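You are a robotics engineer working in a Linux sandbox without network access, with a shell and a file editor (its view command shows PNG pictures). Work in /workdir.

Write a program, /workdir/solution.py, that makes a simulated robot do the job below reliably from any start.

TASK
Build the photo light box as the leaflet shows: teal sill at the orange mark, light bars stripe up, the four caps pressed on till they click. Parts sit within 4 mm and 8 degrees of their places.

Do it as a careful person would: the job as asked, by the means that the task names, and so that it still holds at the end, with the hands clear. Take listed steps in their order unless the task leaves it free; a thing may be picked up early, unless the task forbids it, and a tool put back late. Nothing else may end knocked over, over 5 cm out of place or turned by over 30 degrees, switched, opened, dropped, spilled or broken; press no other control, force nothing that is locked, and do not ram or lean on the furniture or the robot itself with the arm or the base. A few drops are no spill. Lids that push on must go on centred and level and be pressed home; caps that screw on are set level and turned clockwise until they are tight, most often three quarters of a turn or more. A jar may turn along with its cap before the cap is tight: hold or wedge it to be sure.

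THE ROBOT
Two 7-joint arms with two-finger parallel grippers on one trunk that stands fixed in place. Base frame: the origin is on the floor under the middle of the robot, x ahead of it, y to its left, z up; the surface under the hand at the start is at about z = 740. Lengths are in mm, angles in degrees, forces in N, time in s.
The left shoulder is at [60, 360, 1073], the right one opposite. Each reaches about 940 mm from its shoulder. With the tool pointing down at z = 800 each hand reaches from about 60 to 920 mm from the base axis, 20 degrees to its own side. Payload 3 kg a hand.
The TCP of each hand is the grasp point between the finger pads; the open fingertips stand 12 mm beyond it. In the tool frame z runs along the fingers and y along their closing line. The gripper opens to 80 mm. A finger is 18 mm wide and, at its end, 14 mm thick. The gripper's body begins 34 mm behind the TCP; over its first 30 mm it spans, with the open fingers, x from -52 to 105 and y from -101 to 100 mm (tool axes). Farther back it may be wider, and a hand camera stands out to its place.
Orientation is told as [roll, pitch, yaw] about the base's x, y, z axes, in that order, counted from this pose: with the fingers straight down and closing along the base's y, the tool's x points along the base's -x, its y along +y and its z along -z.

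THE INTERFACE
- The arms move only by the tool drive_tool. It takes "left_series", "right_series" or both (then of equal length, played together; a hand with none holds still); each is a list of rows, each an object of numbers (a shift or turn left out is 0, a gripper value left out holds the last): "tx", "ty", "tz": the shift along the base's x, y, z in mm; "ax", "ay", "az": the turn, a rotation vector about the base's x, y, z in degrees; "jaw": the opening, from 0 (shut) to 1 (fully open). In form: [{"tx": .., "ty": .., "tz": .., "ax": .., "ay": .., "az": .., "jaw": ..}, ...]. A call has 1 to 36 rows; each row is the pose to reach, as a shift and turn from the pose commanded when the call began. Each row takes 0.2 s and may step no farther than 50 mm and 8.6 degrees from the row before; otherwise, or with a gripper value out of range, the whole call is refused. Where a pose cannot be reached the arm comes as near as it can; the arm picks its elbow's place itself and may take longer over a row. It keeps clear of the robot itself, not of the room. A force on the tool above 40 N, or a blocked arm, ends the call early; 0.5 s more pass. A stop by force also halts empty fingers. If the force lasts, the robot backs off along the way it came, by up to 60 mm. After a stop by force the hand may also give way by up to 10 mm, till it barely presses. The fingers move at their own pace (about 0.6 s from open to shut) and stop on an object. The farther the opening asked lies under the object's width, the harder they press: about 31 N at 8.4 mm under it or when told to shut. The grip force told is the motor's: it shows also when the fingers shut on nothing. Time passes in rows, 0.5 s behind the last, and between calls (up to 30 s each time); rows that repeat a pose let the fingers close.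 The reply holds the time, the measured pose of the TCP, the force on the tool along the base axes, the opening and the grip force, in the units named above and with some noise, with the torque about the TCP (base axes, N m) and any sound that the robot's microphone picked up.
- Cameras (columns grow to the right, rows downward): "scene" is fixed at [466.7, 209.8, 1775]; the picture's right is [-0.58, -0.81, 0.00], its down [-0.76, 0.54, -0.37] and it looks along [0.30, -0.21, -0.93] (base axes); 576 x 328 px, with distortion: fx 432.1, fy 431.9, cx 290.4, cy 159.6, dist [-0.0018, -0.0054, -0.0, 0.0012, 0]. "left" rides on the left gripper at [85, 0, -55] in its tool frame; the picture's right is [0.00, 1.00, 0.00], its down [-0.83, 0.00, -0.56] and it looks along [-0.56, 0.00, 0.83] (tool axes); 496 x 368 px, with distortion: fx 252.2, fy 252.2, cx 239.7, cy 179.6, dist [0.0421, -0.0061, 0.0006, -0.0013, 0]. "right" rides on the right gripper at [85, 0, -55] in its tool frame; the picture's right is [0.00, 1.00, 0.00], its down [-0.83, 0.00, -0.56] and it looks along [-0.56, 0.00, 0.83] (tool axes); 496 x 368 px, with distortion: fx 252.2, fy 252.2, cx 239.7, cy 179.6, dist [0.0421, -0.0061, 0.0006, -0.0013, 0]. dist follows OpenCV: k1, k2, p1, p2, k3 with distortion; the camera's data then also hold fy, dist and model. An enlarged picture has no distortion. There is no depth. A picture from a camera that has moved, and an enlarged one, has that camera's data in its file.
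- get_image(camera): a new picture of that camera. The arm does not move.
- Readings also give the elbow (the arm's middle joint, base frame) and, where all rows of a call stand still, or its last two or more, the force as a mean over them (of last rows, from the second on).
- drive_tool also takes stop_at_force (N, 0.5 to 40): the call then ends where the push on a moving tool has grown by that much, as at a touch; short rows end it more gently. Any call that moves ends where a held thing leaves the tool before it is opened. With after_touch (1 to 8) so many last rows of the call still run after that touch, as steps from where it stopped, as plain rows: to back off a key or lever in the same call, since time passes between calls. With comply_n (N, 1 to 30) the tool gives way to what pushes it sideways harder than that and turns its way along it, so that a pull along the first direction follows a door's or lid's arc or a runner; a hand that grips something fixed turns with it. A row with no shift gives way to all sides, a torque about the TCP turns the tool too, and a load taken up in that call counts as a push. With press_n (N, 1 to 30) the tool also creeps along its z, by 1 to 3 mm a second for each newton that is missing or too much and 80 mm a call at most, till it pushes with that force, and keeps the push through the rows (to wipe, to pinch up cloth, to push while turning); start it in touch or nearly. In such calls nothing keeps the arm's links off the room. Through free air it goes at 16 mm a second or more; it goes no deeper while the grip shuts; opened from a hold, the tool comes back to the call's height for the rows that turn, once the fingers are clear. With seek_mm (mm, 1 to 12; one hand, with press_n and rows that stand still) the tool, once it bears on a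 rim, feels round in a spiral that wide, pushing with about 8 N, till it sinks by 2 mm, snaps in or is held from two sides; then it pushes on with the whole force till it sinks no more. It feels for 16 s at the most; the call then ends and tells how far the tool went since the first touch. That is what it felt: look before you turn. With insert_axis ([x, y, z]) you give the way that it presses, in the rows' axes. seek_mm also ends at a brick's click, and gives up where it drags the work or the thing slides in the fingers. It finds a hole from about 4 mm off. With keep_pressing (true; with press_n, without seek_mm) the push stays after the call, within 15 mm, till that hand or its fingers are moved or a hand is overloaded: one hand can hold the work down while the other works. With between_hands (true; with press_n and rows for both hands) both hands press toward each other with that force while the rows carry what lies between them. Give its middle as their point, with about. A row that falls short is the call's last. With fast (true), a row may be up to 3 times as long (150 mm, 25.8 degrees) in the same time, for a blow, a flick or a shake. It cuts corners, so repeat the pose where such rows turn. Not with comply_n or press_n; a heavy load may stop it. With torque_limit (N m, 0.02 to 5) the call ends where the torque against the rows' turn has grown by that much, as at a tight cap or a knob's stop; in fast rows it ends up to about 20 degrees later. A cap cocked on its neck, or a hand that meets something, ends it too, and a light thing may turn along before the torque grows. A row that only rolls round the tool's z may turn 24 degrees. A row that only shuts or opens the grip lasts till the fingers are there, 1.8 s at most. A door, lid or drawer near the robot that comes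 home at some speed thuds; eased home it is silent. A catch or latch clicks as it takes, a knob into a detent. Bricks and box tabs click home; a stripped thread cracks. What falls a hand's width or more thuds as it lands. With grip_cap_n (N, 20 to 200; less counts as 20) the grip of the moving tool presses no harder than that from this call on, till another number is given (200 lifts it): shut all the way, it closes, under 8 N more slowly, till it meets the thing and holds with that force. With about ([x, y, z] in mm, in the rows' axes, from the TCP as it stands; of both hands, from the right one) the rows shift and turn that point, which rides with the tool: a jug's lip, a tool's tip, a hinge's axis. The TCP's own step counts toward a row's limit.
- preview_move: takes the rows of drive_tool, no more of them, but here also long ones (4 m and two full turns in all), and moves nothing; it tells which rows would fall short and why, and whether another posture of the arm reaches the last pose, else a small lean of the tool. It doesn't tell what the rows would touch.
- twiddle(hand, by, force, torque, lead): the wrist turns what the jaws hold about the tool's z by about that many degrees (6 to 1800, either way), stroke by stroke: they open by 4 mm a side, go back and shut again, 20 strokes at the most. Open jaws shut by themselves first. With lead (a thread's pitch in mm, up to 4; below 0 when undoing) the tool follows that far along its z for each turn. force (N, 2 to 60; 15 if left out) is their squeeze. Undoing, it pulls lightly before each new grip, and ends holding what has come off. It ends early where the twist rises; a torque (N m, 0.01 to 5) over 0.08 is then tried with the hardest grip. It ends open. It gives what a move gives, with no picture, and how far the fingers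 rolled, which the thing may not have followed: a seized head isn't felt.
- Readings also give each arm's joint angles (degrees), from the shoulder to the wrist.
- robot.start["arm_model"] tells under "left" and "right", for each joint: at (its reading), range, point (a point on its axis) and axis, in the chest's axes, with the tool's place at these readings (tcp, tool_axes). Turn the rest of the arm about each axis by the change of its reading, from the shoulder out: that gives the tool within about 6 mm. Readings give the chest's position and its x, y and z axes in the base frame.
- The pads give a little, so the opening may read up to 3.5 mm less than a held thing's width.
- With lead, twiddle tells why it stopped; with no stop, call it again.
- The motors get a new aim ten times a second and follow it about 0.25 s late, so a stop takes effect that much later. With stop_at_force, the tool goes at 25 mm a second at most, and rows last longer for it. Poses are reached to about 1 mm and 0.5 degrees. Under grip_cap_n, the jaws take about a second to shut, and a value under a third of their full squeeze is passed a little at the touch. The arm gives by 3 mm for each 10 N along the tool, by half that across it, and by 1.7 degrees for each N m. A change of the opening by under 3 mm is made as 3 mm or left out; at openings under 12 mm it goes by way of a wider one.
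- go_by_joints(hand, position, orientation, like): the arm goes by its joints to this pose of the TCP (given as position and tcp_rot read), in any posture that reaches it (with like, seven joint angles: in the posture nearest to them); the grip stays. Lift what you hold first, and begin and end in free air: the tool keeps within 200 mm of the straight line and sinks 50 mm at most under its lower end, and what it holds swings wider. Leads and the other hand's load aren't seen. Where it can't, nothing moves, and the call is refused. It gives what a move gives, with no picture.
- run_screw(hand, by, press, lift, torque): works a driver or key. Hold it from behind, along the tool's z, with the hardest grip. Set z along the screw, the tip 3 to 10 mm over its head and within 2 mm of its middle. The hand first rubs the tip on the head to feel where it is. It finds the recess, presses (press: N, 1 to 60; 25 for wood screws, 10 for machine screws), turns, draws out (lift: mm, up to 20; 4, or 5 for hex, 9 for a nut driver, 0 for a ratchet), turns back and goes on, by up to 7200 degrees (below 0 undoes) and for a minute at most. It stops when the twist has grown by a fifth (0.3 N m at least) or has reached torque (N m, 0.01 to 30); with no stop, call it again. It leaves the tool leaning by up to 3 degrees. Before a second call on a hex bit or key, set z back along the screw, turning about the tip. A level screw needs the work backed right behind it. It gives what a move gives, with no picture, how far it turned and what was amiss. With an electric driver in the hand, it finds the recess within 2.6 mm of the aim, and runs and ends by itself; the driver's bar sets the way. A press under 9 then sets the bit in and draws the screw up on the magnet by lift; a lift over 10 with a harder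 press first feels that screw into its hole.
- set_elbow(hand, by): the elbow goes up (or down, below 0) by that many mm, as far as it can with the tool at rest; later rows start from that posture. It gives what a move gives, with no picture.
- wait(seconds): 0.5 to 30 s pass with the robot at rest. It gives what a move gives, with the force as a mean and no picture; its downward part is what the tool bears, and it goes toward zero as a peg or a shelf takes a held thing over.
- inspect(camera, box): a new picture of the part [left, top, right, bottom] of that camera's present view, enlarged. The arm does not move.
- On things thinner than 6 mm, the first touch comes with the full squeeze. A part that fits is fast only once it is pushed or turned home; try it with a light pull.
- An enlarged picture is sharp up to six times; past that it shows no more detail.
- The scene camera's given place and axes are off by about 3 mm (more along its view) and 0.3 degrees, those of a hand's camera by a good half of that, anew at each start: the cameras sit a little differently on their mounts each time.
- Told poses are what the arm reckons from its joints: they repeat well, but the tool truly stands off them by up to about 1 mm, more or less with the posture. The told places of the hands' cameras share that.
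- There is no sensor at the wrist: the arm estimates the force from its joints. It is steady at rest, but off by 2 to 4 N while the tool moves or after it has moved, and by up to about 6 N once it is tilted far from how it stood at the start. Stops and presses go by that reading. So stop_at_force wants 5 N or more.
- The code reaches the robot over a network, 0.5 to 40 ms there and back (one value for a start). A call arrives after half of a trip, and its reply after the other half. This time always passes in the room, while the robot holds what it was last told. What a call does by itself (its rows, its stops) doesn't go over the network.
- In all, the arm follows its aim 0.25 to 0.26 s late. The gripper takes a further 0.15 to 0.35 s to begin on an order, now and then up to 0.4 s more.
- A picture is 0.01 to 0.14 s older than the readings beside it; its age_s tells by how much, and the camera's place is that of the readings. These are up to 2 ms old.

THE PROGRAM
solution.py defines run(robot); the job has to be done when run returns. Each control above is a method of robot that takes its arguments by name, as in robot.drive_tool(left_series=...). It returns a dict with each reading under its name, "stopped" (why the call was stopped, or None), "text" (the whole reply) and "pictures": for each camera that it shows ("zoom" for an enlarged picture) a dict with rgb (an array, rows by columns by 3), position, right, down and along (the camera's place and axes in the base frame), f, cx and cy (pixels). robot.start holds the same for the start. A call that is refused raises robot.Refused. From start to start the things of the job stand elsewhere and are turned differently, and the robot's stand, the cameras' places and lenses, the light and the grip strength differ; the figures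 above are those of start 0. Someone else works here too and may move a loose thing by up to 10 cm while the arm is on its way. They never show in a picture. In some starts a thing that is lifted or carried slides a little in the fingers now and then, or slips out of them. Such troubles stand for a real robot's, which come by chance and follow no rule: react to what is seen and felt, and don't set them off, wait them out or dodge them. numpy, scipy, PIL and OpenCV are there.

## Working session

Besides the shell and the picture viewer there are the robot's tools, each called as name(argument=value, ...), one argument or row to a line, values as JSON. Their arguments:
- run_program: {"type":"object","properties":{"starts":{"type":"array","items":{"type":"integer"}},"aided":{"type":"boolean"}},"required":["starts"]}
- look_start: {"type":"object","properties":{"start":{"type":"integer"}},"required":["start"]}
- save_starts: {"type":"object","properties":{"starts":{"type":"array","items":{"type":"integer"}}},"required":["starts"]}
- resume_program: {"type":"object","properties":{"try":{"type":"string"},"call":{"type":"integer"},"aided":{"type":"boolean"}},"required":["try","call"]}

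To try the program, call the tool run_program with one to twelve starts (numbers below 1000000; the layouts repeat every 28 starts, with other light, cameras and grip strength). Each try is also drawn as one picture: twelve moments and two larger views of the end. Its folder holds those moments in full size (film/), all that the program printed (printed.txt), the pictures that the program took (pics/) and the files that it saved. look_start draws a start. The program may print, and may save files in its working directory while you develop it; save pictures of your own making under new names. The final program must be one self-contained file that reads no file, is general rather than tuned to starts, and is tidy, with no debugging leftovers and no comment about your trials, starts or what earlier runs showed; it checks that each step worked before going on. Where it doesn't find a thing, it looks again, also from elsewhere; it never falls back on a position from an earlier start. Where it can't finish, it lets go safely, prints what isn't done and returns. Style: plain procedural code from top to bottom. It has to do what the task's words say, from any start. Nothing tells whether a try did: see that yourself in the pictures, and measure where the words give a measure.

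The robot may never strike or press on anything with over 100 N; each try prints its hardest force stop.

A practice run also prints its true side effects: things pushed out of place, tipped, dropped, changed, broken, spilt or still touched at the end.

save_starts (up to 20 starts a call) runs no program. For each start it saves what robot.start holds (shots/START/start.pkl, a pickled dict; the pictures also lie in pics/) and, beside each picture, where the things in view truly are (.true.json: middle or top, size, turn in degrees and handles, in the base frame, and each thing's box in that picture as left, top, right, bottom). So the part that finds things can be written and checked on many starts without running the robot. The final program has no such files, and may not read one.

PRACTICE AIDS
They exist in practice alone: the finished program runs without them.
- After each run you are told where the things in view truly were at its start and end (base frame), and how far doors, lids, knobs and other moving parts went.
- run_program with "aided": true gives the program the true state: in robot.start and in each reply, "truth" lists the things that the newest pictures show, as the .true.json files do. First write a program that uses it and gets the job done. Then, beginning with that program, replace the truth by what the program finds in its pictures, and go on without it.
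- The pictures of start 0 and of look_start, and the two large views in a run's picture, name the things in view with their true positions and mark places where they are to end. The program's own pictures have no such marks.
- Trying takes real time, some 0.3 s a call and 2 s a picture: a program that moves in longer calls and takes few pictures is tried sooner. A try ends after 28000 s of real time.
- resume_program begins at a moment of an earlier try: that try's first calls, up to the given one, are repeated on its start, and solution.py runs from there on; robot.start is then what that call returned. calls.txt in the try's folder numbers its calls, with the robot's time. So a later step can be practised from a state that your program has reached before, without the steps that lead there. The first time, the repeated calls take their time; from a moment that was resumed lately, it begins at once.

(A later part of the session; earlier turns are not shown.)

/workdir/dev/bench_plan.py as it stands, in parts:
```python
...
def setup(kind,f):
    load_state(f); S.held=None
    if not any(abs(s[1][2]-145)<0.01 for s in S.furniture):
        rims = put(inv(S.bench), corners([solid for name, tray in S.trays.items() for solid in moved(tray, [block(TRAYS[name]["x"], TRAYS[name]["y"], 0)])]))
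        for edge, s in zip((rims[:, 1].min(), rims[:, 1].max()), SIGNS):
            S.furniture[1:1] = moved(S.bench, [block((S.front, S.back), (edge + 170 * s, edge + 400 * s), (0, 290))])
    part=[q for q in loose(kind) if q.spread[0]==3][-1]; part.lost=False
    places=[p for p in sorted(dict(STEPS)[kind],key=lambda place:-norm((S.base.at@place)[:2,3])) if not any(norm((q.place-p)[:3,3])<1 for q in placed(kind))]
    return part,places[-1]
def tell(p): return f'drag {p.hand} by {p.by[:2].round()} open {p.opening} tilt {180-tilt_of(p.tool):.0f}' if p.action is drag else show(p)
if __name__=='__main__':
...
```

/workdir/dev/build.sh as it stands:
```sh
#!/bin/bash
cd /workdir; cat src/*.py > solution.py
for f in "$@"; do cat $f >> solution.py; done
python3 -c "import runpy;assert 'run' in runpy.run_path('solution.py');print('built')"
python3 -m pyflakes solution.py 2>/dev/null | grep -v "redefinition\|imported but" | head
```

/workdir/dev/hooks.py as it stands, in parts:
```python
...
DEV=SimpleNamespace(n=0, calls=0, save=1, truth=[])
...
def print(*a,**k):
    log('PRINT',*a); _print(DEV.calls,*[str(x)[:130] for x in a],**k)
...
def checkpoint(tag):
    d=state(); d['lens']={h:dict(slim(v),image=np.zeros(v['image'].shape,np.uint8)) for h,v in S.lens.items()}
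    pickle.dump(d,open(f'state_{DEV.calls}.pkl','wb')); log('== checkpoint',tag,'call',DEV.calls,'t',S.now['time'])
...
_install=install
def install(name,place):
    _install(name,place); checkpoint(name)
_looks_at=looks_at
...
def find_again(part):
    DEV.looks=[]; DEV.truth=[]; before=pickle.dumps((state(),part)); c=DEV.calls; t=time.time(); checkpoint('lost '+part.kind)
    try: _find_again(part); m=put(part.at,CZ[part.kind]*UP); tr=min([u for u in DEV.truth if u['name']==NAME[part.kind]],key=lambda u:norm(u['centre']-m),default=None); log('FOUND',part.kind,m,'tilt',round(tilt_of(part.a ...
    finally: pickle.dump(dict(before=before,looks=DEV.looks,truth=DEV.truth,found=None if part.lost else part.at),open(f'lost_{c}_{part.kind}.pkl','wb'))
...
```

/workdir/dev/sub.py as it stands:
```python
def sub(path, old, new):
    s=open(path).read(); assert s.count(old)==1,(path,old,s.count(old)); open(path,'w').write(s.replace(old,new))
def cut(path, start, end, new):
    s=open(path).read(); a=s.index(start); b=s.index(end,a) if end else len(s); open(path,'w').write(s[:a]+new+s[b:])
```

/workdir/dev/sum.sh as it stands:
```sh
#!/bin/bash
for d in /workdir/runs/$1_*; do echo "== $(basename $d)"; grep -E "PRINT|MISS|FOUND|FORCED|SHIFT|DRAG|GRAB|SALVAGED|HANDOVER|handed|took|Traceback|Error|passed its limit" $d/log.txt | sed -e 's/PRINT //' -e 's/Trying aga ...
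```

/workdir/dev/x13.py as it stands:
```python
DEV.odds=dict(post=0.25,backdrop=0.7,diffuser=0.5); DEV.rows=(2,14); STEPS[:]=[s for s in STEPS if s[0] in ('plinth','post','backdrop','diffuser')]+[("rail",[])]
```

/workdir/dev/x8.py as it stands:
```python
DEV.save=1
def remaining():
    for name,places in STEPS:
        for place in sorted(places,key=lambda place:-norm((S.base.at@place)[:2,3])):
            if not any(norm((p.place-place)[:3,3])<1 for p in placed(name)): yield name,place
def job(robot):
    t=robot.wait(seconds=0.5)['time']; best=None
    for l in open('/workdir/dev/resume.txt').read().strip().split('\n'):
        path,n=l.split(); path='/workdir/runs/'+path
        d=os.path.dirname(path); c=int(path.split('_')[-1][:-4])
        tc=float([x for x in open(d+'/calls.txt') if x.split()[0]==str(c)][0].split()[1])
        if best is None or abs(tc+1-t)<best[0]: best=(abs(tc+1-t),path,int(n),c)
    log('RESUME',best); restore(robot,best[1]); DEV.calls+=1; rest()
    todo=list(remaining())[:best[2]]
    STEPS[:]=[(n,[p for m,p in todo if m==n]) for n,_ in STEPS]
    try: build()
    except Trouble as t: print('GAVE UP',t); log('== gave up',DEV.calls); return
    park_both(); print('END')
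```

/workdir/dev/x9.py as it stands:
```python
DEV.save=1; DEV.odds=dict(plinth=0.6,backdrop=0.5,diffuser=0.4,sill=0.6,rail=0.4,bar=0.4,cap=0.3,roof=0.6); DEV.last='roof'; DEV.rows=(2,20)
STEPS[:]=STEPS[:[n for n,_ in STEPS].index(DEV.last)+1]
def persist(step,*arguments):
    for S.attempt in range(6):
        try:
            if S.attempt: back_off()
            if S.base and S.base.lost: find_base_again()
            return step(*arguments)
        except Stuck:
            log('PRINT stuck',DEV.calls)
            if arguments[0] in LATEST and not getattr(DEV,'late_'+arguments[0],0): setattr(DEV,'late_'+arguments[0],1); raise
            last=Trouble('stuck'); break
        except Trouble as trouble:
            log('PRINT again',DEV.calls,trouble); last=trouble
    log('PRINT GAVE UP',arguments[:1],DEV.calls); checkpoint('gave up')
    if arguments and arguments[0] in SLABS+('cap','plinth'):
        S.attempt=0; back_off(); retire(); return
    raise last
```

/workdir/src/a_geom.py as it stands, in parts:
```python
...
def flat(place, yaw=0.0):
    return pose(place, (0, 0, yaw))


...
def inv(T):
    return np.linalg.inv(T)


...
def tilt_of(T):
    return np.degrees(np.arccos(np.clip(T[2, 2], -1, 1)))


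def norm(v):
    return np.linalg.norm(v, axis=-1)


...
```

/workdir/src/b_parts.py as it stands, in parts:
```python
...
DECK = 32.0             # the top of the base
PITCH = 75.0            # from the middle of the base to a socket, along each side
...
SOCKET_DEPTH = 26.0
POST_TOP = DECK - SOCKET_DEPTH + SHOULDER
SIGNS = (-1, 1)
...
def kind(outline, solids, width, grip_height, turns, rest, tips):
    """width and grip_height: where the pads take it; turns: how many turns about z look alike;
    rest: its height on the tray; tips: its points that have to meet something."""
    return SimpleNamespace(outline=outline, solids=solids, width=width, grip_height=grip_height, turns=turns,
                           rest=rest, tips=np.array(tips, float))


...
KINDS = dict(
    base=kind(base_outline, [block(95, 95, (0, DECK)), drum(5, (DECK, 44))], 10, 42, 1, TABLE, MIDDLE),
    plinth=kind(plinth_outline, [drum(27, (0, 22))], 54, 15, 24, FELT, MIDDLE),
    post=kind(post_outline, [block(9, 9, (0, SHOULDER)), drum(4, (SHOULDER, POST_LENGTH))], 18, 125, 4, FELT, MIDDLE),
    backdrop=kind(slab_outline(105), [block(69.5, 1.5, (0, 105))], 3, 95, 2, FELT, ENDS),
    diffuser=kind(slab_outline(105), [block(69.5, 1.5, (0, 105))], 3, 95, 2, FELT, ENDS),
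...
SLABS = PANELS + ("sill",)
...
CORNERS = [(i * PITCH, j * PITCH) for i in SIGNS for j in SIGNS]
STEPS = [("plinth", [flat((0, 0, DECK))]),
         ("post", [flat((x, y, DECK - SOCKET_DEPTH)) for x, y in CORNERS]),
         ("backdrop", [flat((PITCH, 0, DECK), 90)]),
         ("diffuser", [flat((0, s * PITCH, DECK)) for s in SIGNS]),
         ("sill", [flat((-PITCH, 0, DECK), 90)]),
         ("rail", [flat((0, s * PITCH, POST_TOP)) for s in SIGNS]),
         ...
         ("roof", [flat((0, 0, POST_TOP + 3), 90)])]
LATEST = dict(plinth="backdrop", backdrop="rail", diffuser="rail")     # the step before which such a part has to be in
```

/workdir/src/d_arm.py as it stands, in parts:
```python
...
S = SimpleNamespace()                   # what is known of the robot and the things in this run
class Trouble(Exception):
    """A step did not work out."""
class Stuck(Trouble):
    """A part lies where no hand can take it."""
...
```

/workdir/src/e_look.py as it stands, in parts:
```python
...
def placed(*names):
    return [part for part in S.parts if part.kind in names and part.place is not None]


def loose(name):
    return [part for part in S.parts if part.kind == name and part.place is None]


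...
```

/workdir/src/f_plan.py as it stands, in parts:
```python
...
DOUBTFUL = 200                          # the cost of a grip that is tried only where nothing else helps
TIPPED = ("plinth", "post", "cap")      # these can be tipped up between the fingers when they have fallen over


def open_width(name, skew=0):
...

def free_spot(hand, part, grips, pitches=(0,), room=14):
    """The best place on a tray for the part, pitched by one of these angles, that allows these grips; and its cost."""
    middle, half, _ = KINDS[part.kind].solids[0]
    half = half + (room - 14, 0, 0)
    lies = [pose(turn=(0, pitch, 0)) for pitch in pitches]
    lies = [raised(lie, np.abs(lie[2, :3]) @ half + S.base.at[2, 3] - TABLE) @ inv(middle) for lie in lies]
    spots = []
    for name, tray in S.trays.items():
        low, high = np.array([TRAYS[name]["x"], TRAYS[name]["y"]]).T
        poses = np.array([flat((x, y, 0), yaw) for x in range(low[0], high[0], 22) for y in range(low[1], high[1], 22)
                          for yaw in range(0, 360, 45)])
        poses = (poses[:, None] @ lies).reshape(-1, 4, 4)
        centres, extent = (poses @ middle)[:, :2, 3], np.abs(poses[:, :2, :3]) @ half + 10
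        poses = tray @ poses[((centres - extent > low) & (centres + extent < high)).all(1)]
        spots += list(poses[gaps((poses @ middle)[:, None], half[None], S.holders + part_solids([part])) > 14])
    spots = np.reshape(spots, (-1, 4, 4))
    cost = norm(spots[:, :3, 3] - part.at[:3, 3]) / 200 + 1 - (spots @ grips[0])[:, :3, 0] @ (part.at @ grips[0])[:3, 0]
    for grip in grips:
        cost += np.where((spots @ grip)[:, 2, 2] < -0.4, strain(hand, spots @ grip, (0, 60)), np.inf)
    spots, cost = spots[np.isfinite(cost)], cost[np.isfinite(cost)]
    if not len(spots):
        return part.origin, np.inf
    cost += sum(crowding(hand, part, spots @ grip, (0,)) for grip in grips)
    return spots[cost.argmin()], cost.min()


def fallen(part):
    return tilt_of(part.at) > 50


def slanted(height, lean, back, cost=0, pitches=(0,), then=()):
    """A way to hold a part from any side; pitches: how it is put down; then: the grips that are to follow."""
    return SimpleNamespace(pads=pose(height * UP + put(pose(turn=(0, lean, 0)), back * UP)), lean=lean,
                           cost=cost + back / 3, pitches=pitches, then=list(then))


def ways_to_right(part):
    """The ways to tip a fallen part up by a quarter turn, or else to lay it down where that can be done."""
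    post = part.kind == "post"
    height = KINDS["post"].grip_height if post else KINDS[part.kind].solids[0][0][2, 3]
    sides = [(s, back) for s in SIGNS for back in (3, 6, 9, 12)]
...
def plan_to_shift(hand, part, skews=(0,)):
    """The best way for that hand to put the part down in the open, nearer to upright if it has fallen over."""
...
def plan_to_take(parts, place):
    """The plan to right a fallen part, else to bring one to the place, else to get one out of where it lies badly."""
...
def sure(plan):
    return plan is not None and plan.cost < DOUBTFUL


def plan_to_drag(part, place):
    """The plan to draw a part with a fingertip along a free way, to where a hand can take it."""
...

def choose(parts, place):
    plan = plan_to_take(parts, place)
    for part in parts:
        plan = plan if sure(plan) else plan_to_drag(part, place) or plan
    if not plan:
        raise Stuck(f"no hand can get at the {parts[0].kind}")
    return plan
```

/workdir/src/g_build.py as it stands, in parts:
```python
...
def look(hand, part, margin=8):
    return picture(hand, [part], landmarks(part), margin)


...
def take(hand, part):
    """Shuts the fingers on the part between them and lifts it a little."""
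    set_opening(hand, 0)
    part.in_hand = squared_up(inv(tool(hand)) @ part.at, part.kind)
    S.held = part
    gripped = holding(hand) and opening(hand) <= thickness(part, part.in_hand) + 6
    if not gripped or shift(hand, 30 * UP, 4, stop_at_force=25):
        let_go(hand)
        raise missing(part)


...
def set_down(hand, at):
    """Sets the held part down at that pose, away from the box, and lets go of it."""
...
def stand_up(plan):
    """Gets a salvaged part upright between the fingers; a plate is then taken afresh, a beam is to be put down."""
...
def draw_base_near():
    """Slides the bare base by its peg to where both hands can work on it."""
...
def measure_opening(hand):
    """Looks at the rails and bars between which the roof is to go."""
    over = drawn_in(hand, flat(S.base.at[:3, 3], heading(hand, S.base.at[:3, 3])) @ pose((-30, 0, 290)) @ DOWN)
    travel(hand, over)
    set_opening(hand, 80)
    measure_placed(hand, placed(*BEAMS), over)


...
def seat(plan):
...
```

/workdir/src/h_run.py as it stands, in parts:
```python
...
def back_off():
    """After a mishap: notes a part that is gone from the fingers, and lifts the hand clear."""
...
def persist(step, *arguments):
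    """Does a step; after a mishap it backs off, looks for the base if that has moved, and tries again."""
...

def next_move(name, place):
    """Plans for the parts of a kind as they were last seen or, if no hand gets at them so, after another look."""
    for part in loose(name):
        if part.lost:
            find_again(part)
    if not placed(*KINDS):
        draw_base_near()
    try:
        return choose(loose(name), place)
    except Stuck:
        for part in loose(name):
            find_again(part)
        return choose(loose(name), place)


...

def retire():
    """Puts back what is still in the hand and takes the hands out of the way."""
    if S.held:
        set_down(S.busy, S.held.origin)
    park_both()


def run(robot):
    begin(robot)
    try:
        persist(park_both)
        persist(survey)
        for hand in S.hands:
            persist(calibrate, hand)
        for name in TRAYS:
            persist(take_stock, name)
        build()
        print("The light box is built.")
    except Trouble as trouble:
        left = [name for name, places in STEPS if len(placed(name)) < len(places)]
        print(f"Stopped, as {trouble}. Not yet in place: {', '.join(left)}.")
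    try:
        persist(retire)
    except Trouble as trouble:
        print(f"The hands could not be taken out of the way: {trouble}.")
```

```bash
cd /workdir && cat > /tmp/ed.py <<'EOF'
exec(open('/workdir/dev/sub.py').read())
F='/workdir/src/f_plan.py'; H='/workdir/src/h_run.py'; G='/workdir/src/g_build.py'; L='/workdir/src/e_look.py'
sub(F,'''TIPPED = ("plinth", "post", "cap")      # these can be tipped up between the fingers when they have fallen over
''','''TIPPED = ("plinth", "post", "cap")      # these can be tipped up between the fingers when they have fallen over
ELBOW_ROOM = 280                        # how near to a fallen post a standing one may be in the way of an arm
''')
sub(F,'''def free_spot(hand, part, grips, pitches=(0,), room=14):
''','''def fallen(part):
    return tilt_of(part.at) > 50


def fallen_posts():
    return [post for post in loose("post") if fallen(post)]


def distance_to(part, poses):
    return norm((poses - part.at @ KINDS[part.kind].solids[0][0])[..., :2, 3])


def free_spot(hand, part, grips, pitches=(0,), room=14):
''')
sub(F,'''def fallen(part):
    return tilt_of(part.at) > 50


def slanted(''','''def slanted(''')
sub(F,'''    spots = np.reshape(spots, (-1, 4, 4))
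''','''    spots = np.reshape(spots, (-1, 4, 4))
    for post in () if fallen(part) else fallen_posts():
        spots = spots[distance_to(post, spots) > ELBOW_ROOM]
''')
cut(F,'def choose(parts, place):',None,'''def choose(parts, place):
    plan = plan_to_take(parts, place)
    for part in parts:
        plan = plan if sure(plan) else plan_to_drag(part, place) or plan
    return plan


def plan_to_clear(part):
    """The plan to put the standing post that is nearest to a fallen one out of the way, out of the base if need be."""
    for post in sorted(loose("post") + placed("post"), key=lambda post: distance_to(part, post.at)):
        if not fallen(post) and distance_to(part, post.at) < ELBOW_ROOM - 10:
            plan = min((plan_to_shift(hand, post) for hand in S.hands), key=lambda plan: plan.cost)
            if np.isfinite(plan.cost):
                return plan
    return None

''')
sub(G,'''    S.held = part
    gripped =''','''    S.held, part.place = part, None
    gripped =''')
cut(H,'def next_move(name, place):','def retire():','''def open_places(name):
    """The places for a kind of part that are still empty, the farthest first."""
    places = [place for place in STEPS[name] if all(norm((part.place - place)[:3, 3]) > 1 for part in placed(name))]
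    return sorted(places, key=lambda place: -norm((S.base.at @ place)[:2, 3]))


def next_move(name):
    """Plans for the parts of a kind as they were last seen or, if no hand gets at them so, after another look.

    A fallen post comes before the others, while there is still room about it.
    """
    for part in loose(name):
        if part.lost:
            find_again(part)
    if not placed(*KINDS):
        draw_base_near()
    parts, place = fallen_posts() or loose(name), open_places(name)[0]
    plan = choose(parts, place)
    if not plan:
        for part in parts:
            find_again(part)
        plan = choose(parts, place) or (fallen_posts() and plan_to_clear(fallen_posts()[0]))
    if not plan:
        raise Stuck(f"no hand can get at the {name}")
    return plan


def install(name):
    """Fills one place with a part of that kind."""
    for _ in range(8):
        if not S.held:
            S.plan = next_move(name)
            if name == "roof":
                measure_opening(S.plan.hand)
            S.plan.action(S.plan)
        if S.held and S.plan.action is salvage:
            stand_up(S.plan)
        if S.held and S.plan.place is None:
            set_down(S.busy, S.plan.spot)
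        elif S.held and (S.plan.tries < 4 or name in SLABS):
            return seat(S.plan)
        elif S.held:
            set_down(S.busy, free_spot(S.busy, S.held, [inv(S.held.in_hand)])[0])
    raise Trouble(f"the {name} does not come to lie so that it can be put in")


def build():
    """Goes through the leaflet's steps. A part that others hem in waits till they are in, as long as it still fits."""
    for step in STEPS:
        for name in [late for late in LATEST if LATEST[late] == step] + [step]:
            try:
                while open_places(name):
                    persist(install, name)
            except Stuck:
                if name != step or name not in LATEST:
                    raise


''')
sub(H,'''        left = [name for name, places in STEPS if len(placed(name)) < len(places)]
''','''        left = [name for name in STEPS if len(placed(name)) < len(STEPS[name])]
''')
B='/workdir/src/b_parts.py'
cut(B,'STEPS = [("plinth"','LATEST = ','''STEPS = dict(plinth=[flat((0, 0, DECK))],
             post=[flat((x, y, DECK - SOCKET_DEPTH)) for x, y in CORNERS],
             backdrop=[flat((PITCH, 0, DECK), 90)],
             diffuser=[flat((0, s * PITCH, DECK)) for s in SIGNS],
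             sill=[flat((-PITCH, 0, DECK), 90)],
             rail=[flat((0, s * PITCH, POST_TOP)) for s in SIGNS],
             bar=[flat((s * PITCH, 0, POST_TOP + 8), 90) for s in SIGNS],
             cap=[flat((x, y, POST_TOP + 18)) for x, y in CORNERS],
             roof=[flat((0, 0, POST_TOP + 3), 90)])
''')
# dev
sub('/workdir/dev/hooks.py','''def install(name,place):
    _install(name,place); checkpoint(name)''','''def install(name):
    _install(name); checkpoint(name)''')
cut('/workdir/dev/x8.py','def remaining():','def job(robot):','')
sub('/workdir/dev/x8.py','''    todo=list(remaining())[:best[2]]
    STEPS[:]=[(n,[p for m,p in todo if m==n]) for n,_ in STEPS]
''','''    last=[n for n in STEPS for _ in open_places(n)][:best[2]][-1]
    for n in list(STEPS)[list(STEPS).index(last)+1:]: STEPS[n]=[]
''')
sub('/workdir/dev/x9.py','''STEPS[:]=STEPS[:[n for n,_ in STEPS].index(DEV.last)+1]
''','')
sub('/workdir/dev/x9.py','''    if arguments and arguments[0] in SLABS+('cap','plinth'):
        S.attempt=0; back_off(); retire(); return
''','')
sub('/workdir/dev/x13.py','''STEPS[:]=[s for s in STEPS if s[0] in ('plinth','post','backdrop','diffuser')]+[("rail",[])]''','''[STEPS.update({n:[]}) for n in ('sill','rail','bar','cap','roof')]''')
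sub('/workdir/dev/bench_plan.py','dict(STEPS)[kind]','STEPS[kind]')
sub('/workdir/dev/bench_plan.py',"def tell(p): return ","def tell(p): return 'STUCK' if not p else ")
EOF
python3 /tmp/ed.py && grep -n "STEPS" src/*.py && cat > dev/clear_test.py <<'EOF'
exec(open('/workdir/dev/bench_plan.py').read().rsplit("if __name__",1)[0])
for f in sys.argv[1:]:
    part,place=setup('post',f)
    for k in range(4):
        t=time.time(); p=choose([part],place)
        print(f,k,tell(p),f'{time.time()-t:.0f}s',flush=True)
        if p: break
        p=plan_to_clear(part)
        if not p: break
        print('   clear',p.hand,round(p.cost,1),p.part.at[:3,3],'->',p.spot[:3,3]); p.part.at=p.spot; p.part.place=None
EOF
OMP_NUM_THREADS=1 python3 dev/clear_test.py runs/055_start252/state_457.pkl runs/055_start253/state_319.pkl > o1.txt 2>&1 & 
cd /workdir; OMP_NUM_THREADS=1 python3 dev/clear_test.py runs/052_start215/state_264.pkl runs/052_start215/state_231.pkl runs/021_start8/state_315.pkl > o2.txt 2>&1; wait; cat o1.txt o2.txt
```

```text
src/b_parts.py:159:STEPS = dict(plinth=[flat((0, 0, DECK))],
src/h_run.py:55:    places = [place for place in STEPS[name] if all(norm((part.place - place)[:3, 3]) > 1 for part in placed(name))]
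src/h_run.py:101:    for step in STEPS:
src/h_run.py:130:        left = [name for name in STEPS if len(placed(name)) < len(STEPS[name])]
runs/055_start252/state_457.pkl 0 STUCK 10s
   clear right 2.2 [745.7  47.1 745.8] -> [ 728.8 -252.2  748.1]
runs/055_start252/state_457.pkl 1 STUCK 29s
   clear right 1.4 [ 724.5 -101.2  746. ] -> [ 685.3 -362.4  748.1]
runs/055_start252/state_457.pkl 2 drag left by [ 16. -42.] open 0 tilt 18 13s
runs/055_start253/state_319.pkl 0 STUCK 73s
   clear right 1.3 [ 691.  -119.3  745.4] -> [660.9 102.9 747.6]
runs/055_start253/state_319.pkl 1 drag right by [-44. -11.] open 0 tilt 18 16s
runs/052_start215/state_264.pkl 0 STUCK 9s
   clear right 1.9 [740.9  37.1 745.4] -> [ 685.4 -260.8  747.6]
runs/052_start215/state_264.pkl 1 drag left by [ -3. -80.] open 80 tilt 18 12s
runs/052_start215/state_231.pkl 0 STUCK 9s
   clear right 1.9 [740.9  37.1 745.4] -> [ 685.4 -260.8  747.6]
runs/052_start215/state_231.pkl 1 drag left by [ -3. -80.] open 0 tilt 18 11s
runs/021_start8/state_315.pkl 0 STUCK 2s
   clear right 1.9 [753.6  55.5 745.7] -> [ 718.2 -237.9  747.7]
runs/021_start8/state_315.pkl 1 fetch 40 left cost 76 lean -60  tooltilt 90 2s
```

```bash
cd /workdir && cat > dev/resume.txt <<'EOF'
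055_start252/state_457.pkl 1
055_start253/state_319.pkl 1
052_start215/state_264.pkl 1
055_start252/state_174.pkl 1
055_start253/state_246.pkl 1
EOF
dev/build.sh dev/hooks.py dev/x8.py; for x in "055_start252 457" "055_start253 319" "052_start215 264"; do set -- $x; grep "^ *$2 " runs/$1/calls.txt | cut -c1-100; done
```

```text
built
457 708.0 s inspect
319 436.2 s inspect
264 360.4 s inspect
```

resume_program(
  try="055_start253",
  call=319,
  aided=true,
)

```text
start 253: the program ran to its end; ended at 955 s after 255 calls; force stops 0; side effects: none; picture: runs/056_start253/film.png
truly, at the start (base frame, mm): light box base middle [746.0, -94.0, 762.0], turned -93.0 degrees; show plinth middle [694.0, 134.0, 759.0], turned 72.0 degrees; grooved post middle [831.0, 92.0, 827.0], turned -96.0 degrees; grooved post middle [832.0, -254.0, 827.0], turned -91.0 degrees; grooved post middle [762.0, 99.0, 827.0], turned -96.0 degrees; grooved post middle [762.0, -252.0, 827.0], turned -91.0 degrees; backdrop panel middle [852.0, 257.0, 800.0], turned -96.0 degrees; diffuser panel middle [797.0, 263.0, 800.0], turned -96.0 degrees; diffuser panel middle [742.0, 269.0, 800.0], turned -96.0 degrees; front sill middle [691.0, 275.0, 762.0], turned -96.0 degrees; side rail middle [641.0, 259.0, 760.0], turned -96.0 degrees; light bar middle [621.0, -361.0, 761.0], turned -91.0 degrees; side rail middle [589.0, 265.0, 760.0], turned -96.0 degrees; light bar middle [569.0, -360.0, 761.0], turned -91.0 degrees; diffuser roof middle [785.0, -410.0, 761.0], turned -91.0 degrees; corner cap middle [724.0, -300.0, 755.0], turned -151.0 degrees
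truly, at the end (base frame, mm): light box base middle [631.0, -31.0, 762.0], turned -101.0 degrees; show plinth middle [631.0, -31.0, 783.0], turned 29.0 degrees; grooved post middle [572.0, 57.0, 825.0], turned -101.0 degrees; grooved post middle [691.0, -119.0, 825.0], turned 169.0 degrees; grooved post middle [719.0, 28.0, 825.0], turned -101.0 degrees; grooved post middle [544.0, -90.0, 825.0], turned -101.0 degrees; backdrop panel middle [852.0, 257.0, 800.0], turned -96.0 degrees; diffuser panel middle [797.0, 263.0, 800.0], turned -96.0 degrees; diffuser panel middle [742.0, 269.0, 800.0], turned -96.0 degrees; front sill middle [691.0, 275.0, 762.0], turned -96.0 degrees; side rail middle [641.0, 259.0, 760.0], turned -96.0 degrees; light bar middle [621.0, -361.0, 761.0], turned -91.0 degrees; side rail middle [589.0, 265.0, 760.0], turned -96.0 degrees; light bar middle [569.0, -360.0, 761.0], turned -91.0 degrees; diffuser roof middle [785.0, -410.0, 761.0], turned -91.0 degrees; corner cap middle [724.0, -300.0, 755.0], turned -151.0 degrees
574 END
```

```bash
cd /workdir && dev/sum.sh 056
```

```text
== 056_start253
  choose took 76s
FOUND post [ 837.39 -132.61  749.03] tilt 90 80s ('err', ([ 0.39, -0.61,  0.03]), 90)
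  choose took 81s
SHIFT post right 1.3 0 [  0.   0. 125.] 0 0
FOUND post [660.71 101.5  827.79] tilt 0 70s ('err', ([-0.29, -0.5 ,  0.79]), 0)
  choose took 19s
DRAG post right by [-43.71 -10.7    0.  ] open 0 tooltilt 18 call 408
FOUND post [ 791.18 -143.28  748.97] tilt 90 82s ('err', ([ 0.18, -1.28, -0.03]), 90)
  choose took 14s
SHIFT post right 19.4 -65 [ -5.44   0.   127.54] -20 0
FOUND post [ 797.49 -282.24  827.42] tilt 0 72s ('err', ([-0.51, -1.24,  0.42]), 0)
END
```

resume_program(
  try="055_start252",
  call=457,
  aided=true,
)

```text
start 252: the program ran to its end; ended at 1649 s after 471 calls; force stops 0; side effects: none; picture: runs/057_start252/film.png
truly, at the start (base frame, mm): light box base middle [710.0, -36.0, 762.0], turned -98.0 degrees; show plinth middle [743.0, 144.0, 759.0], turned 163.0 degrees; grooved post middle [872.0, 125.0, 827.0], turned -92.0 degrees; grooved post middle [855.0, -198.0, 827.0], turned -90.0 degrees; grooved post middle [802.0, 127.0, 827.0], turned -92.0 degrees; grooved post middle [785.0, -198.0, 827.0], turned -90.0 degrees; backdrop panel middle [880.0, 291.0, 800.0], turned -92.0 degrees; diffuser panel middle [825.0, 293.0, 800.0], turned -92.0 degrees; diffuser panel middle [770.0, 295.0, 800.0], turned -92.0 degrees; front sill middle [718.0, 297.0, 762.0], turned -92.0 degrees; side rail middle [669.0, 277.0, 760.0], turned -92.0 degrees; light bar middle [647.0, -310.0, 761.0], turned -90.0 degrees; side rail middle [617.0, 279.0, 760.0], turned -92.0 degrees; light bar middle [595.0, -310.0, 761.0], turned -90.0 degrees; diffuser roof middle [812.0, -355.0, 761.0], turned -90.0 degrees; corner cap middle [772.0, -233.0, 755.0], turned -12.0 degrees
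truly, at the end (base frame, mm): light box base middle [661.0, -16.0, 762.0], turned -98.0 degrees; show plinth middle [661.0, -16.0, 783.0], turned -72.0 degrees; grooved post middle [597.0, 69.0, 825.0], turned -99.0 degrees; grooved post middle [724.0, -101.0, 825.0], turned -98.0 degrees; grooved post middle [746.0, 47.0, 825.0], turned 81.0 degrees; grooved post middle [576.0, -80.0, 825.0], turned 172.0 degrees; backdrop panel middle [880.0, 291.0, 800.0], turned -92.0 degrees; diffuser panel middle [825.0, 293.0, 800.0], turned -92.0 degrees; diffuser panel middle [770.0, 295.0, 800.0], turned -92.0 degrees; front sill middle [718.0, 297.0, 762.0], turned -92.0 degrees; side rail middle [669.0, 277.0, 760.0], turned -92.0 degrees; light bar middle [647.0, -310.0, 761.0], turned -90.0 degrees; side rail middle [617.0, 279.0, 760.0], turned -92.0 degrees; light bar middle [595.0, -310.0, 761.0], turned -90.0 degrees; diffuser roof middle [812.0, -355.0, 761.0], turned -90.0 degrees; corner cap middle [772.0, -233.0, 755.0], turned -12.0 degrees
829 Trying again: the post slipped out of the fingers.
928 END
```

resume_program(
  try="052_start215",
  call=264,
  aided=true,
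)

```text
start 215: the program ran to its end; ended at 600 s after 123 calls; force stops 0; side effects: none; picture: runs/058_start215/film.png
truly, at the start (base frame, mm): light box base middle [707.0, -42.0, 762.0], turned -95.0 degrees; show plinth middle [714.0, 172.0, 759.0], turned 91.0 degrees; grooved post middle [855.0, 118.0, 827.0], turned -90.0 degrees; grooved post middle [857.0, -205.0, 827.0], turned -90.0 degrees; grooved post middle [785.0, 118.0, 827.0], turned -90.0 degrees; grooved post middle [787.0, -205.0, 827.0], turned -90.0 degrees; backdrop panel middle [857.0, 285.0, 800.0], turned -90.0 degrees; diffuser panel middle [802.0, 285.0, 800.0], turned -90.0 degrees; diffuser panel middle [747.0, 285.0, 800.0], turned -90.0 degrees; front sill middle [695.0, 285.0, 762.0], turned -90.0 degrees; side rail middle [647.0, 264.0, 760.0], turned -90.0 degrees; light bar middle [649.0, -317.0, 761.0], turned -90.0 degrees; side rail middle [595.0, 264.0, 760.0], turned -90.0 degrees; light bar middle [597.0, -317.0, 761.0], turned -90.0 degrees; diffuser roof middle [818.0, -433.0, 758.0], turned -75.0 degrees; corner cap middle [749.0, -234.0, 755.0], turned 60.0 degrees
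truly, at the end (base frame, mm): light box base middle [658.0, -27.0, 762.0], turned -97.0 degrees; show plinth middle [658.0, -28.0, 783.0], turned 158.0 degrees; grooved post middle [781.0, 77.0, 754.0], turned -90.0 degrees; grooved post middle [593.0, 57.0, 825.0], turned -97.0 degrees; grooved post middle [690.0, -177.0, 772.0], turned -97.0 degrees; grooved post middle [723.0, -111.0, 825.0], turned -97.0 degrees; backdrop panel middle [857.0, 285.0, 800.0], turned -90.0 degrees; diffuser panel middle [802.0, 285.0, 800.0], turned -90.0 degrees; diffuser panel middle [747.0, 285.0, 800.0], turned -90.0 degrees; front sill middle [695.0, 285.0, 762.0], turned -90.0 degrees; side rail middle [647.0, 264.0, 760.0], turned -90.0 degrees; light bar middle [649.0, -317.0, 761.0], turned -90.0 degrees; side rail middle [595.0, 264.0, 760.0], turned -90.0 degrees; light bar middle [597.0, -317.0, 761.0], turned -90.0 degrees; diffuser roof middle [818.0, -433.0, 758.0], turned -75.0 degrees; corner cap middle [749.0, -234.0, 755.0], turned 60.0 degrees
387 END
```

resume_program(
  try="055_start252",
  call=174,
  aided=true,
)

```text
start 252: the program ran to its end; ended at 841 s after 347 calls; force stops 0; side effects: none; picture: runs/059_start252/film.png
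truly, at the start (base frame, mm): light box base middle [710.0, -36.0, 762.0], turned -98.0 degrees; show plinth middle [743.0, 144.0, 759.0], turned 163.0 degrees; grooved post middle [872.0, 125.0, 827.0], turned -92.0 degrees; grooved post middle [855.0, -198.0, 827.0], turned -90.0 degrees; grooved post middle [802.0, 127.0, 827.0], turned -92.0 degrees; grooved post middle [785.0, -198.0, 827.0], turned -90.0 degrees; backdrop panel middle [880.0, 291.0, 800.0], turned -92.0 degrees; diffuser panel middle [825.0, 293.0, 800.0], turned -92.0 degrees; diffuser panel middle [770.0, 295.0, 800.0], turned -92.0 degrees; front sill middle [718.0, 297.0, 762.0], turned -92.0 degrees; side rail middle [669.0, 277.0, 760.0], turned -92.0 degrees; light bar middle [647.0, -310.0, 761.0], turned -90.0 degrees; side rail middle [617.0, 279.0, 760.0], turned -92.0 degrees; light bar middle [595.0, -310.0, 761.0], turned -90.0 degrees; diffuser roof middle [812.0, -355.0, 761.0], turned -90.0 degrees; corner cap middle [772.0, -233.0, 755.0], turned -12.0 degrees
truly, at the end (base frame, mm): light box base middle [659.0, -15.0, 762.0], turned -98.0 degrees; show plinth middle [659.0, -15.0, 783.0], turned -71.0 degrees; grooved post middle [574.0, -79.0, 825.0], turned -98.0 degrees; grooved post middle [594.0, 69.0, 825.0], turned -8.0 degrees; grooved post middle [743.0, 49.0, 825.0], turned 82.0 degrees; grooved post middle [723.0, -100.0, 825.0], turned -98.0 degrees; backdrop panel middle [879.0, 291.0, 800.0], turned -92.0 degrees; diffuser panel middle [824.0, 293.0, 800.0], turned -92.0 degrees; diffuser panel middle [776.0, 295.0, 800.0], turned -92.0 degrees; front sill middle [718.0, 297.0, 762.0], turned -92.0 degrees; side rail middle [669.0, 277.0, 760.0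], turned -92.0 degrees; light bar middle [647.0, -310.0, 761.0], turned -90.0 degrees; side rail middle [617.0, 279.0, 760.0], turned -92.0 degrees; light bar middle [595.0, -310.0, 761.0], turned -90.0 degrees; diffuser roof middle [812.0, -355.0, 761.0], turned -90.0 degrees; corner cap middle [772.0, -233.0, 755.0], turned -12.0 degrees
245 Trying again: the post slipped out of the fingers.
300 Trying again: the post slipped out of the fingers.
521 END
```

resume_program(
  try="055_start253",
  call=246,
  aided=true,
)

```text
start 253: the program ran to its end; ended at 603 s after 181 calls; force stops 0; side effects: none; picture: runs/060_start253/film.png
truly, at the start (base frame, mm): light box base middle [746.0, -94.0, 762.0], turned -93.0 degrees; show plinth middle [694.0, 134.0, 759.0], turned 72.0 degrees; grooved post middle [831.0, 92.0, 827.0], turned -96.0 degrees; grooved post middle [832.0, -254.0, 827.0], turned -91.0 degrees; grooved post middle [762.0, 99.0, 827.0], turned -96.0 degrees; grooved post middle [762.0, -252.0, 827.0], turned -91.0 degrees; backdrop panel middle [852.0, 257.0, 800.0], turned -96.0 degrees; diffuser panel middle [797.0, 263.0, 800.0], turned -96.0 degrees; diffuser panel middle [742.0, 269.0, 800.0], turned -96.0 degrees; front sill middle [691.0, 275.0, 762.0], turned -96.0 degrees; side rail middle [641.0, 259.0, 760.0], turned -96.0 degrees; light bar middle [621.0, -361.0, 761.0], turned -91.0 degrees; side rail middle [589.0, 265.0, 760.0], turned -96.0 degrees; light bar middle [569.0, -360.0, 761.0], turned -91.0 degrees; diffuser roof middle [785.0, -410.0, 761.0], turned -91.0 degrees; corner cap middle [724.0, -300.0, 755.0], turned -151.0 degrees
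truly, at the end (base frame, mm): light box base middle [631.0, -31.0, 762.0], turned -101.0 degrees; show plinth middle [631.0, -31.0, 783.0], turned 29.0 degrees; grooved post middle [543.0, -91.0, 825.0], turned -101.0 degrees; grooved post middle [572.0, 57.0, 825.0], turned 79.0 degrees; grooved post middle [719.0, 28.0, 825.0], turned -101.0 degrees; grooved post middle [691.0, -119.0, 825.0], turned -101.0 degrees; backdrop panel middle [851.0, 257.0, 800.0], turned -96.0 degrees; diffuser panel middle [797.0, 263.0, 800.0], turned -96.0 degrees; diffuser panel middle [742.0, 269.0, 800.0], turned -96.0 degrees; front sill middle [691.0, 275.0, 762.0], turned -96.0 degrees; side rail middle [641.0, 259.0, 760.0], turned -96.0 degrees; light bar middle [621.0, -361.0, 761.0], turned -91.0 degrees; side rail middle [589.0, 265.0, 760.0], turned -96.0 degrees; light bar middle [569.0, -360.0, 761.0], turned -91.0 degrees; diffuser roof middle [785.0, -410.0, 761.0], turned -91.0 degrees; corner cap middle [724.0, -300.0, 755.0], turned -151.0 degrees
427 END
```

```bash
cd /workdir && for r in 057 058 059 060; do dev/sum.sh $r; done
```

```text
== 057_start252
  choose took 9s
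FOUND post [789.82  21.78 752.36] tilt 93 74s ('err', ([-0.18, -1.22,  0.36]), 94)
  choose took 7s
SHIFT post right 2.2 -10 [  0.   0. 125.] 0 0
FOUND post [ 729.2  -252.55  828.04] tilt 0 58s ('err', ([-0.8 , -0.55,  1.04]), 0)
  choose took 26s
FOUND post [789.92  21.88 752.31] tilt 93 73s ('err', ([-0.08, -1.12,  0.31]), 94)
  choose took 25s
SHIFT post right 1.4 0 [  0.   0. 125.] 0 0
FOUND post [ 686.63 -362.54  828.12] tilt 0 63s ('err', ([-0.37, -0.54,  1.12]), 0)
  choose took 10s
DRAG post left by [ -2.71 -79.95   0.  ] open 0 tooltilt 18 call 636
FOUND post [785.99 -54.36 749.17] tilt 90 76s ('err', ([-0.01, -0.36,  0.17]), 90)
DRAG post right by [18.51 41.02  0.  ] open 0 tooltilt 18 call 679
FOUND post [805.09 -13.34 748.77] tilt 90 70s ('err', ([ 0.09, -0.34, -0.23]), 90)
SHIFT post right 9.5 -65 [ -8.16   0.   128.8 ] 0 0
FOUND post [745.26 122.11 827.75] tilt 0 67s ('err', ([ 0.26, -0.89,  0.75]), 0)
FOUND post [ 686.62 -361.33  828.13] tilt 0 67s ('err', ([-0.38, -0.33,  1.13]), 0)
END
== 058_start215
  choose took 8s
FOUND post [802.93  -0.69 748.71] tilt 90 69s ('err', ([-1.07, -2.69, -0.29]), 90)
  choose took 8s
SHIFT post right 1.9 -10 [  0.   0. 125.] 0 0
  choose took 11s
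DRAG post left by [ -3.44 -79.93   0.  ] open 80 tooltilt 18 call 319
SHIFT post right 10.4 -55 [ -9.83   0.   131.88] 0 0
END
== 059_start252
SHIFT post left 46.1 90 [ 6.  0. 25.] -20 0
FOUND post [666.4  148.73 757.19] tilt 90 76s ('err', ([-0.6 , -0.27,  0.19]), 90)
SHIFT post left 9.0 65 [  5.44   0.   127.54] 0 0
FOUND post [665.46 148.47 756.97] tilt 90 77s ('err', ([-0.54, -0.53, -0.03]), 90)
SHIFT post left 10.0 65 [  5.44   0.   127.54] 0 0
FOUND post [665.34 149.26 756.8 ] tilt 90 76s ('err', ([-0.66, -0.74, -0.2 ]), 90)
SHIFT post right 11.1 55 [  9.83   0.   131.88] 0 0
FOUND post [745.88 141.99 827.9 ] tilt 0 67s ('err', ([-0.12, -0.01,  0.9 ]), 0)
END
== 060_start253
SHIFT post right 77.9 -90 [-12.   0.  25.] 40 0
FOUND post [628.95 126.7  757.42] tilt 90 86s ('err', ([-1.05, -1.3 ,  0.42]), 90)
SHIFT post left 7.9 65 [  8.16   0.   128.8 ] 0 0
FOUND post [642.52 126.33 827.72] tilt 0 73s ('err', ([-0.48, -0.67,  0.72]), 0)
END
```

```bash
cd /workdir && cut -c1-170 runs/058_start215/log.txt | grep -v "ways_to\|telltale" | tail -60
```

```text
RESUME (0.0, '/workdir/runs/052_start215/state_264.pkl', 1, 264)
  choose took 8s
== checkpoint lost post call 266 t 362.4
FOUND post [802.93  -0.69 748.71] tilt 90 69s ('err', array([-1.07, -2.69, -0.29]), 90)
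== checkpoint found post call 299 t 419.2
  choose took 8s
SHIFT post right 1.9 -10 [  0.   0. 125.] 0 0
  fit121 measure sup 0.79 at [741.39  37.12 745.09] d [ 0.47  0.38 -0.3 ] [-0.13  0.01  0.76]
  fit122 measure sup 0.88 at [741.51  37.4  745.26] d [0.09 0.29 0.17] [ 0.    0.   -0.13]
  fit123 measure sup 0.77 at [741.05  37.28 745.43] d [-0.36  0.12  0.34] [ 0.    0.   -0.06]
  fit124 measure_in_hand sup 0.75 at [740.75  37.05 774.76] d [ 0.04  0.12 -0.07] [-0.2  -0.35 -0.04]
  fit125 measure_in_hand sup 0.70 at [739.61  37.17 776.86] d [-1.22  0.13  3.01] [-0.1  -1.08 -0.07]
  fit126 measure_in_hand sup 0.66 at [743.12  36.62 774.56] d [-0.36  0.16  5.72] [-0.04  0.95 -0.01]
  fit127 measure_in_hand sup 0.66 at [741.16  37.02 770.02] d [-0.58  0.13  7.2 ] [-0.1  -0.07 -0.01]
  choose took 11s
DRAG post left by [ -3.44 -79.93   0.  ] open 80 tooltilt 18 call 319
  STOP 326 stopped in row 11 (left hand): the force on the tool changed by as much as was asked
SHIFT post right 10.4 -55 [ -9.83   0.   131.88] 0 0
  fit128 measure sup 0.63 at [802.6   -0.61 754.32] d [-1.01  0.07 -0.63] [-0.21  2.35  0.54]
  fit129 measure sup 0.56 at [803.06  -0.93 752.38] d [1.8  0.45 0.37] [ 0.   -0.06 -0.02]
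  fit130 measure sup 0.53 at [802.19  -0.34 753.93] d [ 0.36  0.13 -0.24] [-0.25 -0.01 -0.02]
  fit131 measure_in_hand sup 0.49 at [801.54  -0.71 781.44] d [-0.15  0.16 -0.04] [ 0.41  0.24 -0.04]
  fit132 measure_in_hand sup 0.78 at [802.37   2.22 773.04] d [-0.84  0.18 -3.53] [ 0.04  3.7  -0.02]
  fit133 measure_in_hand sup 0.71 at [802.31   1.46 774.46] d [ 0.56  0.09 -2.36] [ 0.06  1.5  -0.  ]
  fit134 measure_in_hand sup 0.58 at [802.18  -0.04 776.31] d [ 0.69 -0.13 -0.54] [ 0.14 -1.88  0.01]
PLAN plinth left 1.5 0 [ 0.  0. 15.] 0 0
  fit135 measure sup 0.84 at [713.43 170.9  746.93] d [-0.4  -0.53 -1.16] [-0.03 -0.25  0.  ]
  fit136 measure sup 0.82 at [713.78 171.01 748.04] d [-0.09  0.33  1.11] [ 0.08  0.03 -0.  ]
  fit137 measure sup 0.58 at [713.7  171.57 748.28] d [-0.58  0.24  1.35] [0.17 0.29 0.  ]
  fit138 measure_in_hand sup 0.89 at [714.24 170.83 778.24] d [-0.35  0.02 -0.44] [-0.14 -0.32  0.  ]
  fit139 measure_in_hand sup 0.90 at [714.23 170.67 778.13] d [-0.53  0.04  1.45] [-0.11  0.24  0.  ]
  fit140 measure_in_hand sup 0.90 at [714.23 170.67 778.13] d [-0.53  0.06  7.45] [-0.11  0.24  0.  ]
  fit141 measure sup 0.90 at [657.39 -28.23 739.25] d [-0.04 -0.31 -0.36] [ 0.05  0.01 -0.07]
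  fit142 measure_in_hand sup 0.85 at [657.67 -27.99 807.62] d [-0.13  0.01 -0.12] [-0. -0.  0.]
  fit143 measure_in_hand sup 0.85 at [657.73 -28.02 807.57] d [-0.21  0.02  1.83] [0.04 0.41 0.  ]
  fit144 measure_in_hand sup 0.72 at [657.51 -27.91 808.42] d [0.28 0.02 8.68] [0.01 1.31 0.  ]
   lowered [ 0.11 -0.13  0.58] [-0.8, 0.3, 8.4]
  fit145 measure sup 0.84 at [657.55 -28.47 771.88] d [ 0.25 -0.13  0.63] [-0.14  0.01  0.  ]
== checkpoint plinth call 383 t 592.3
PRINT END
```

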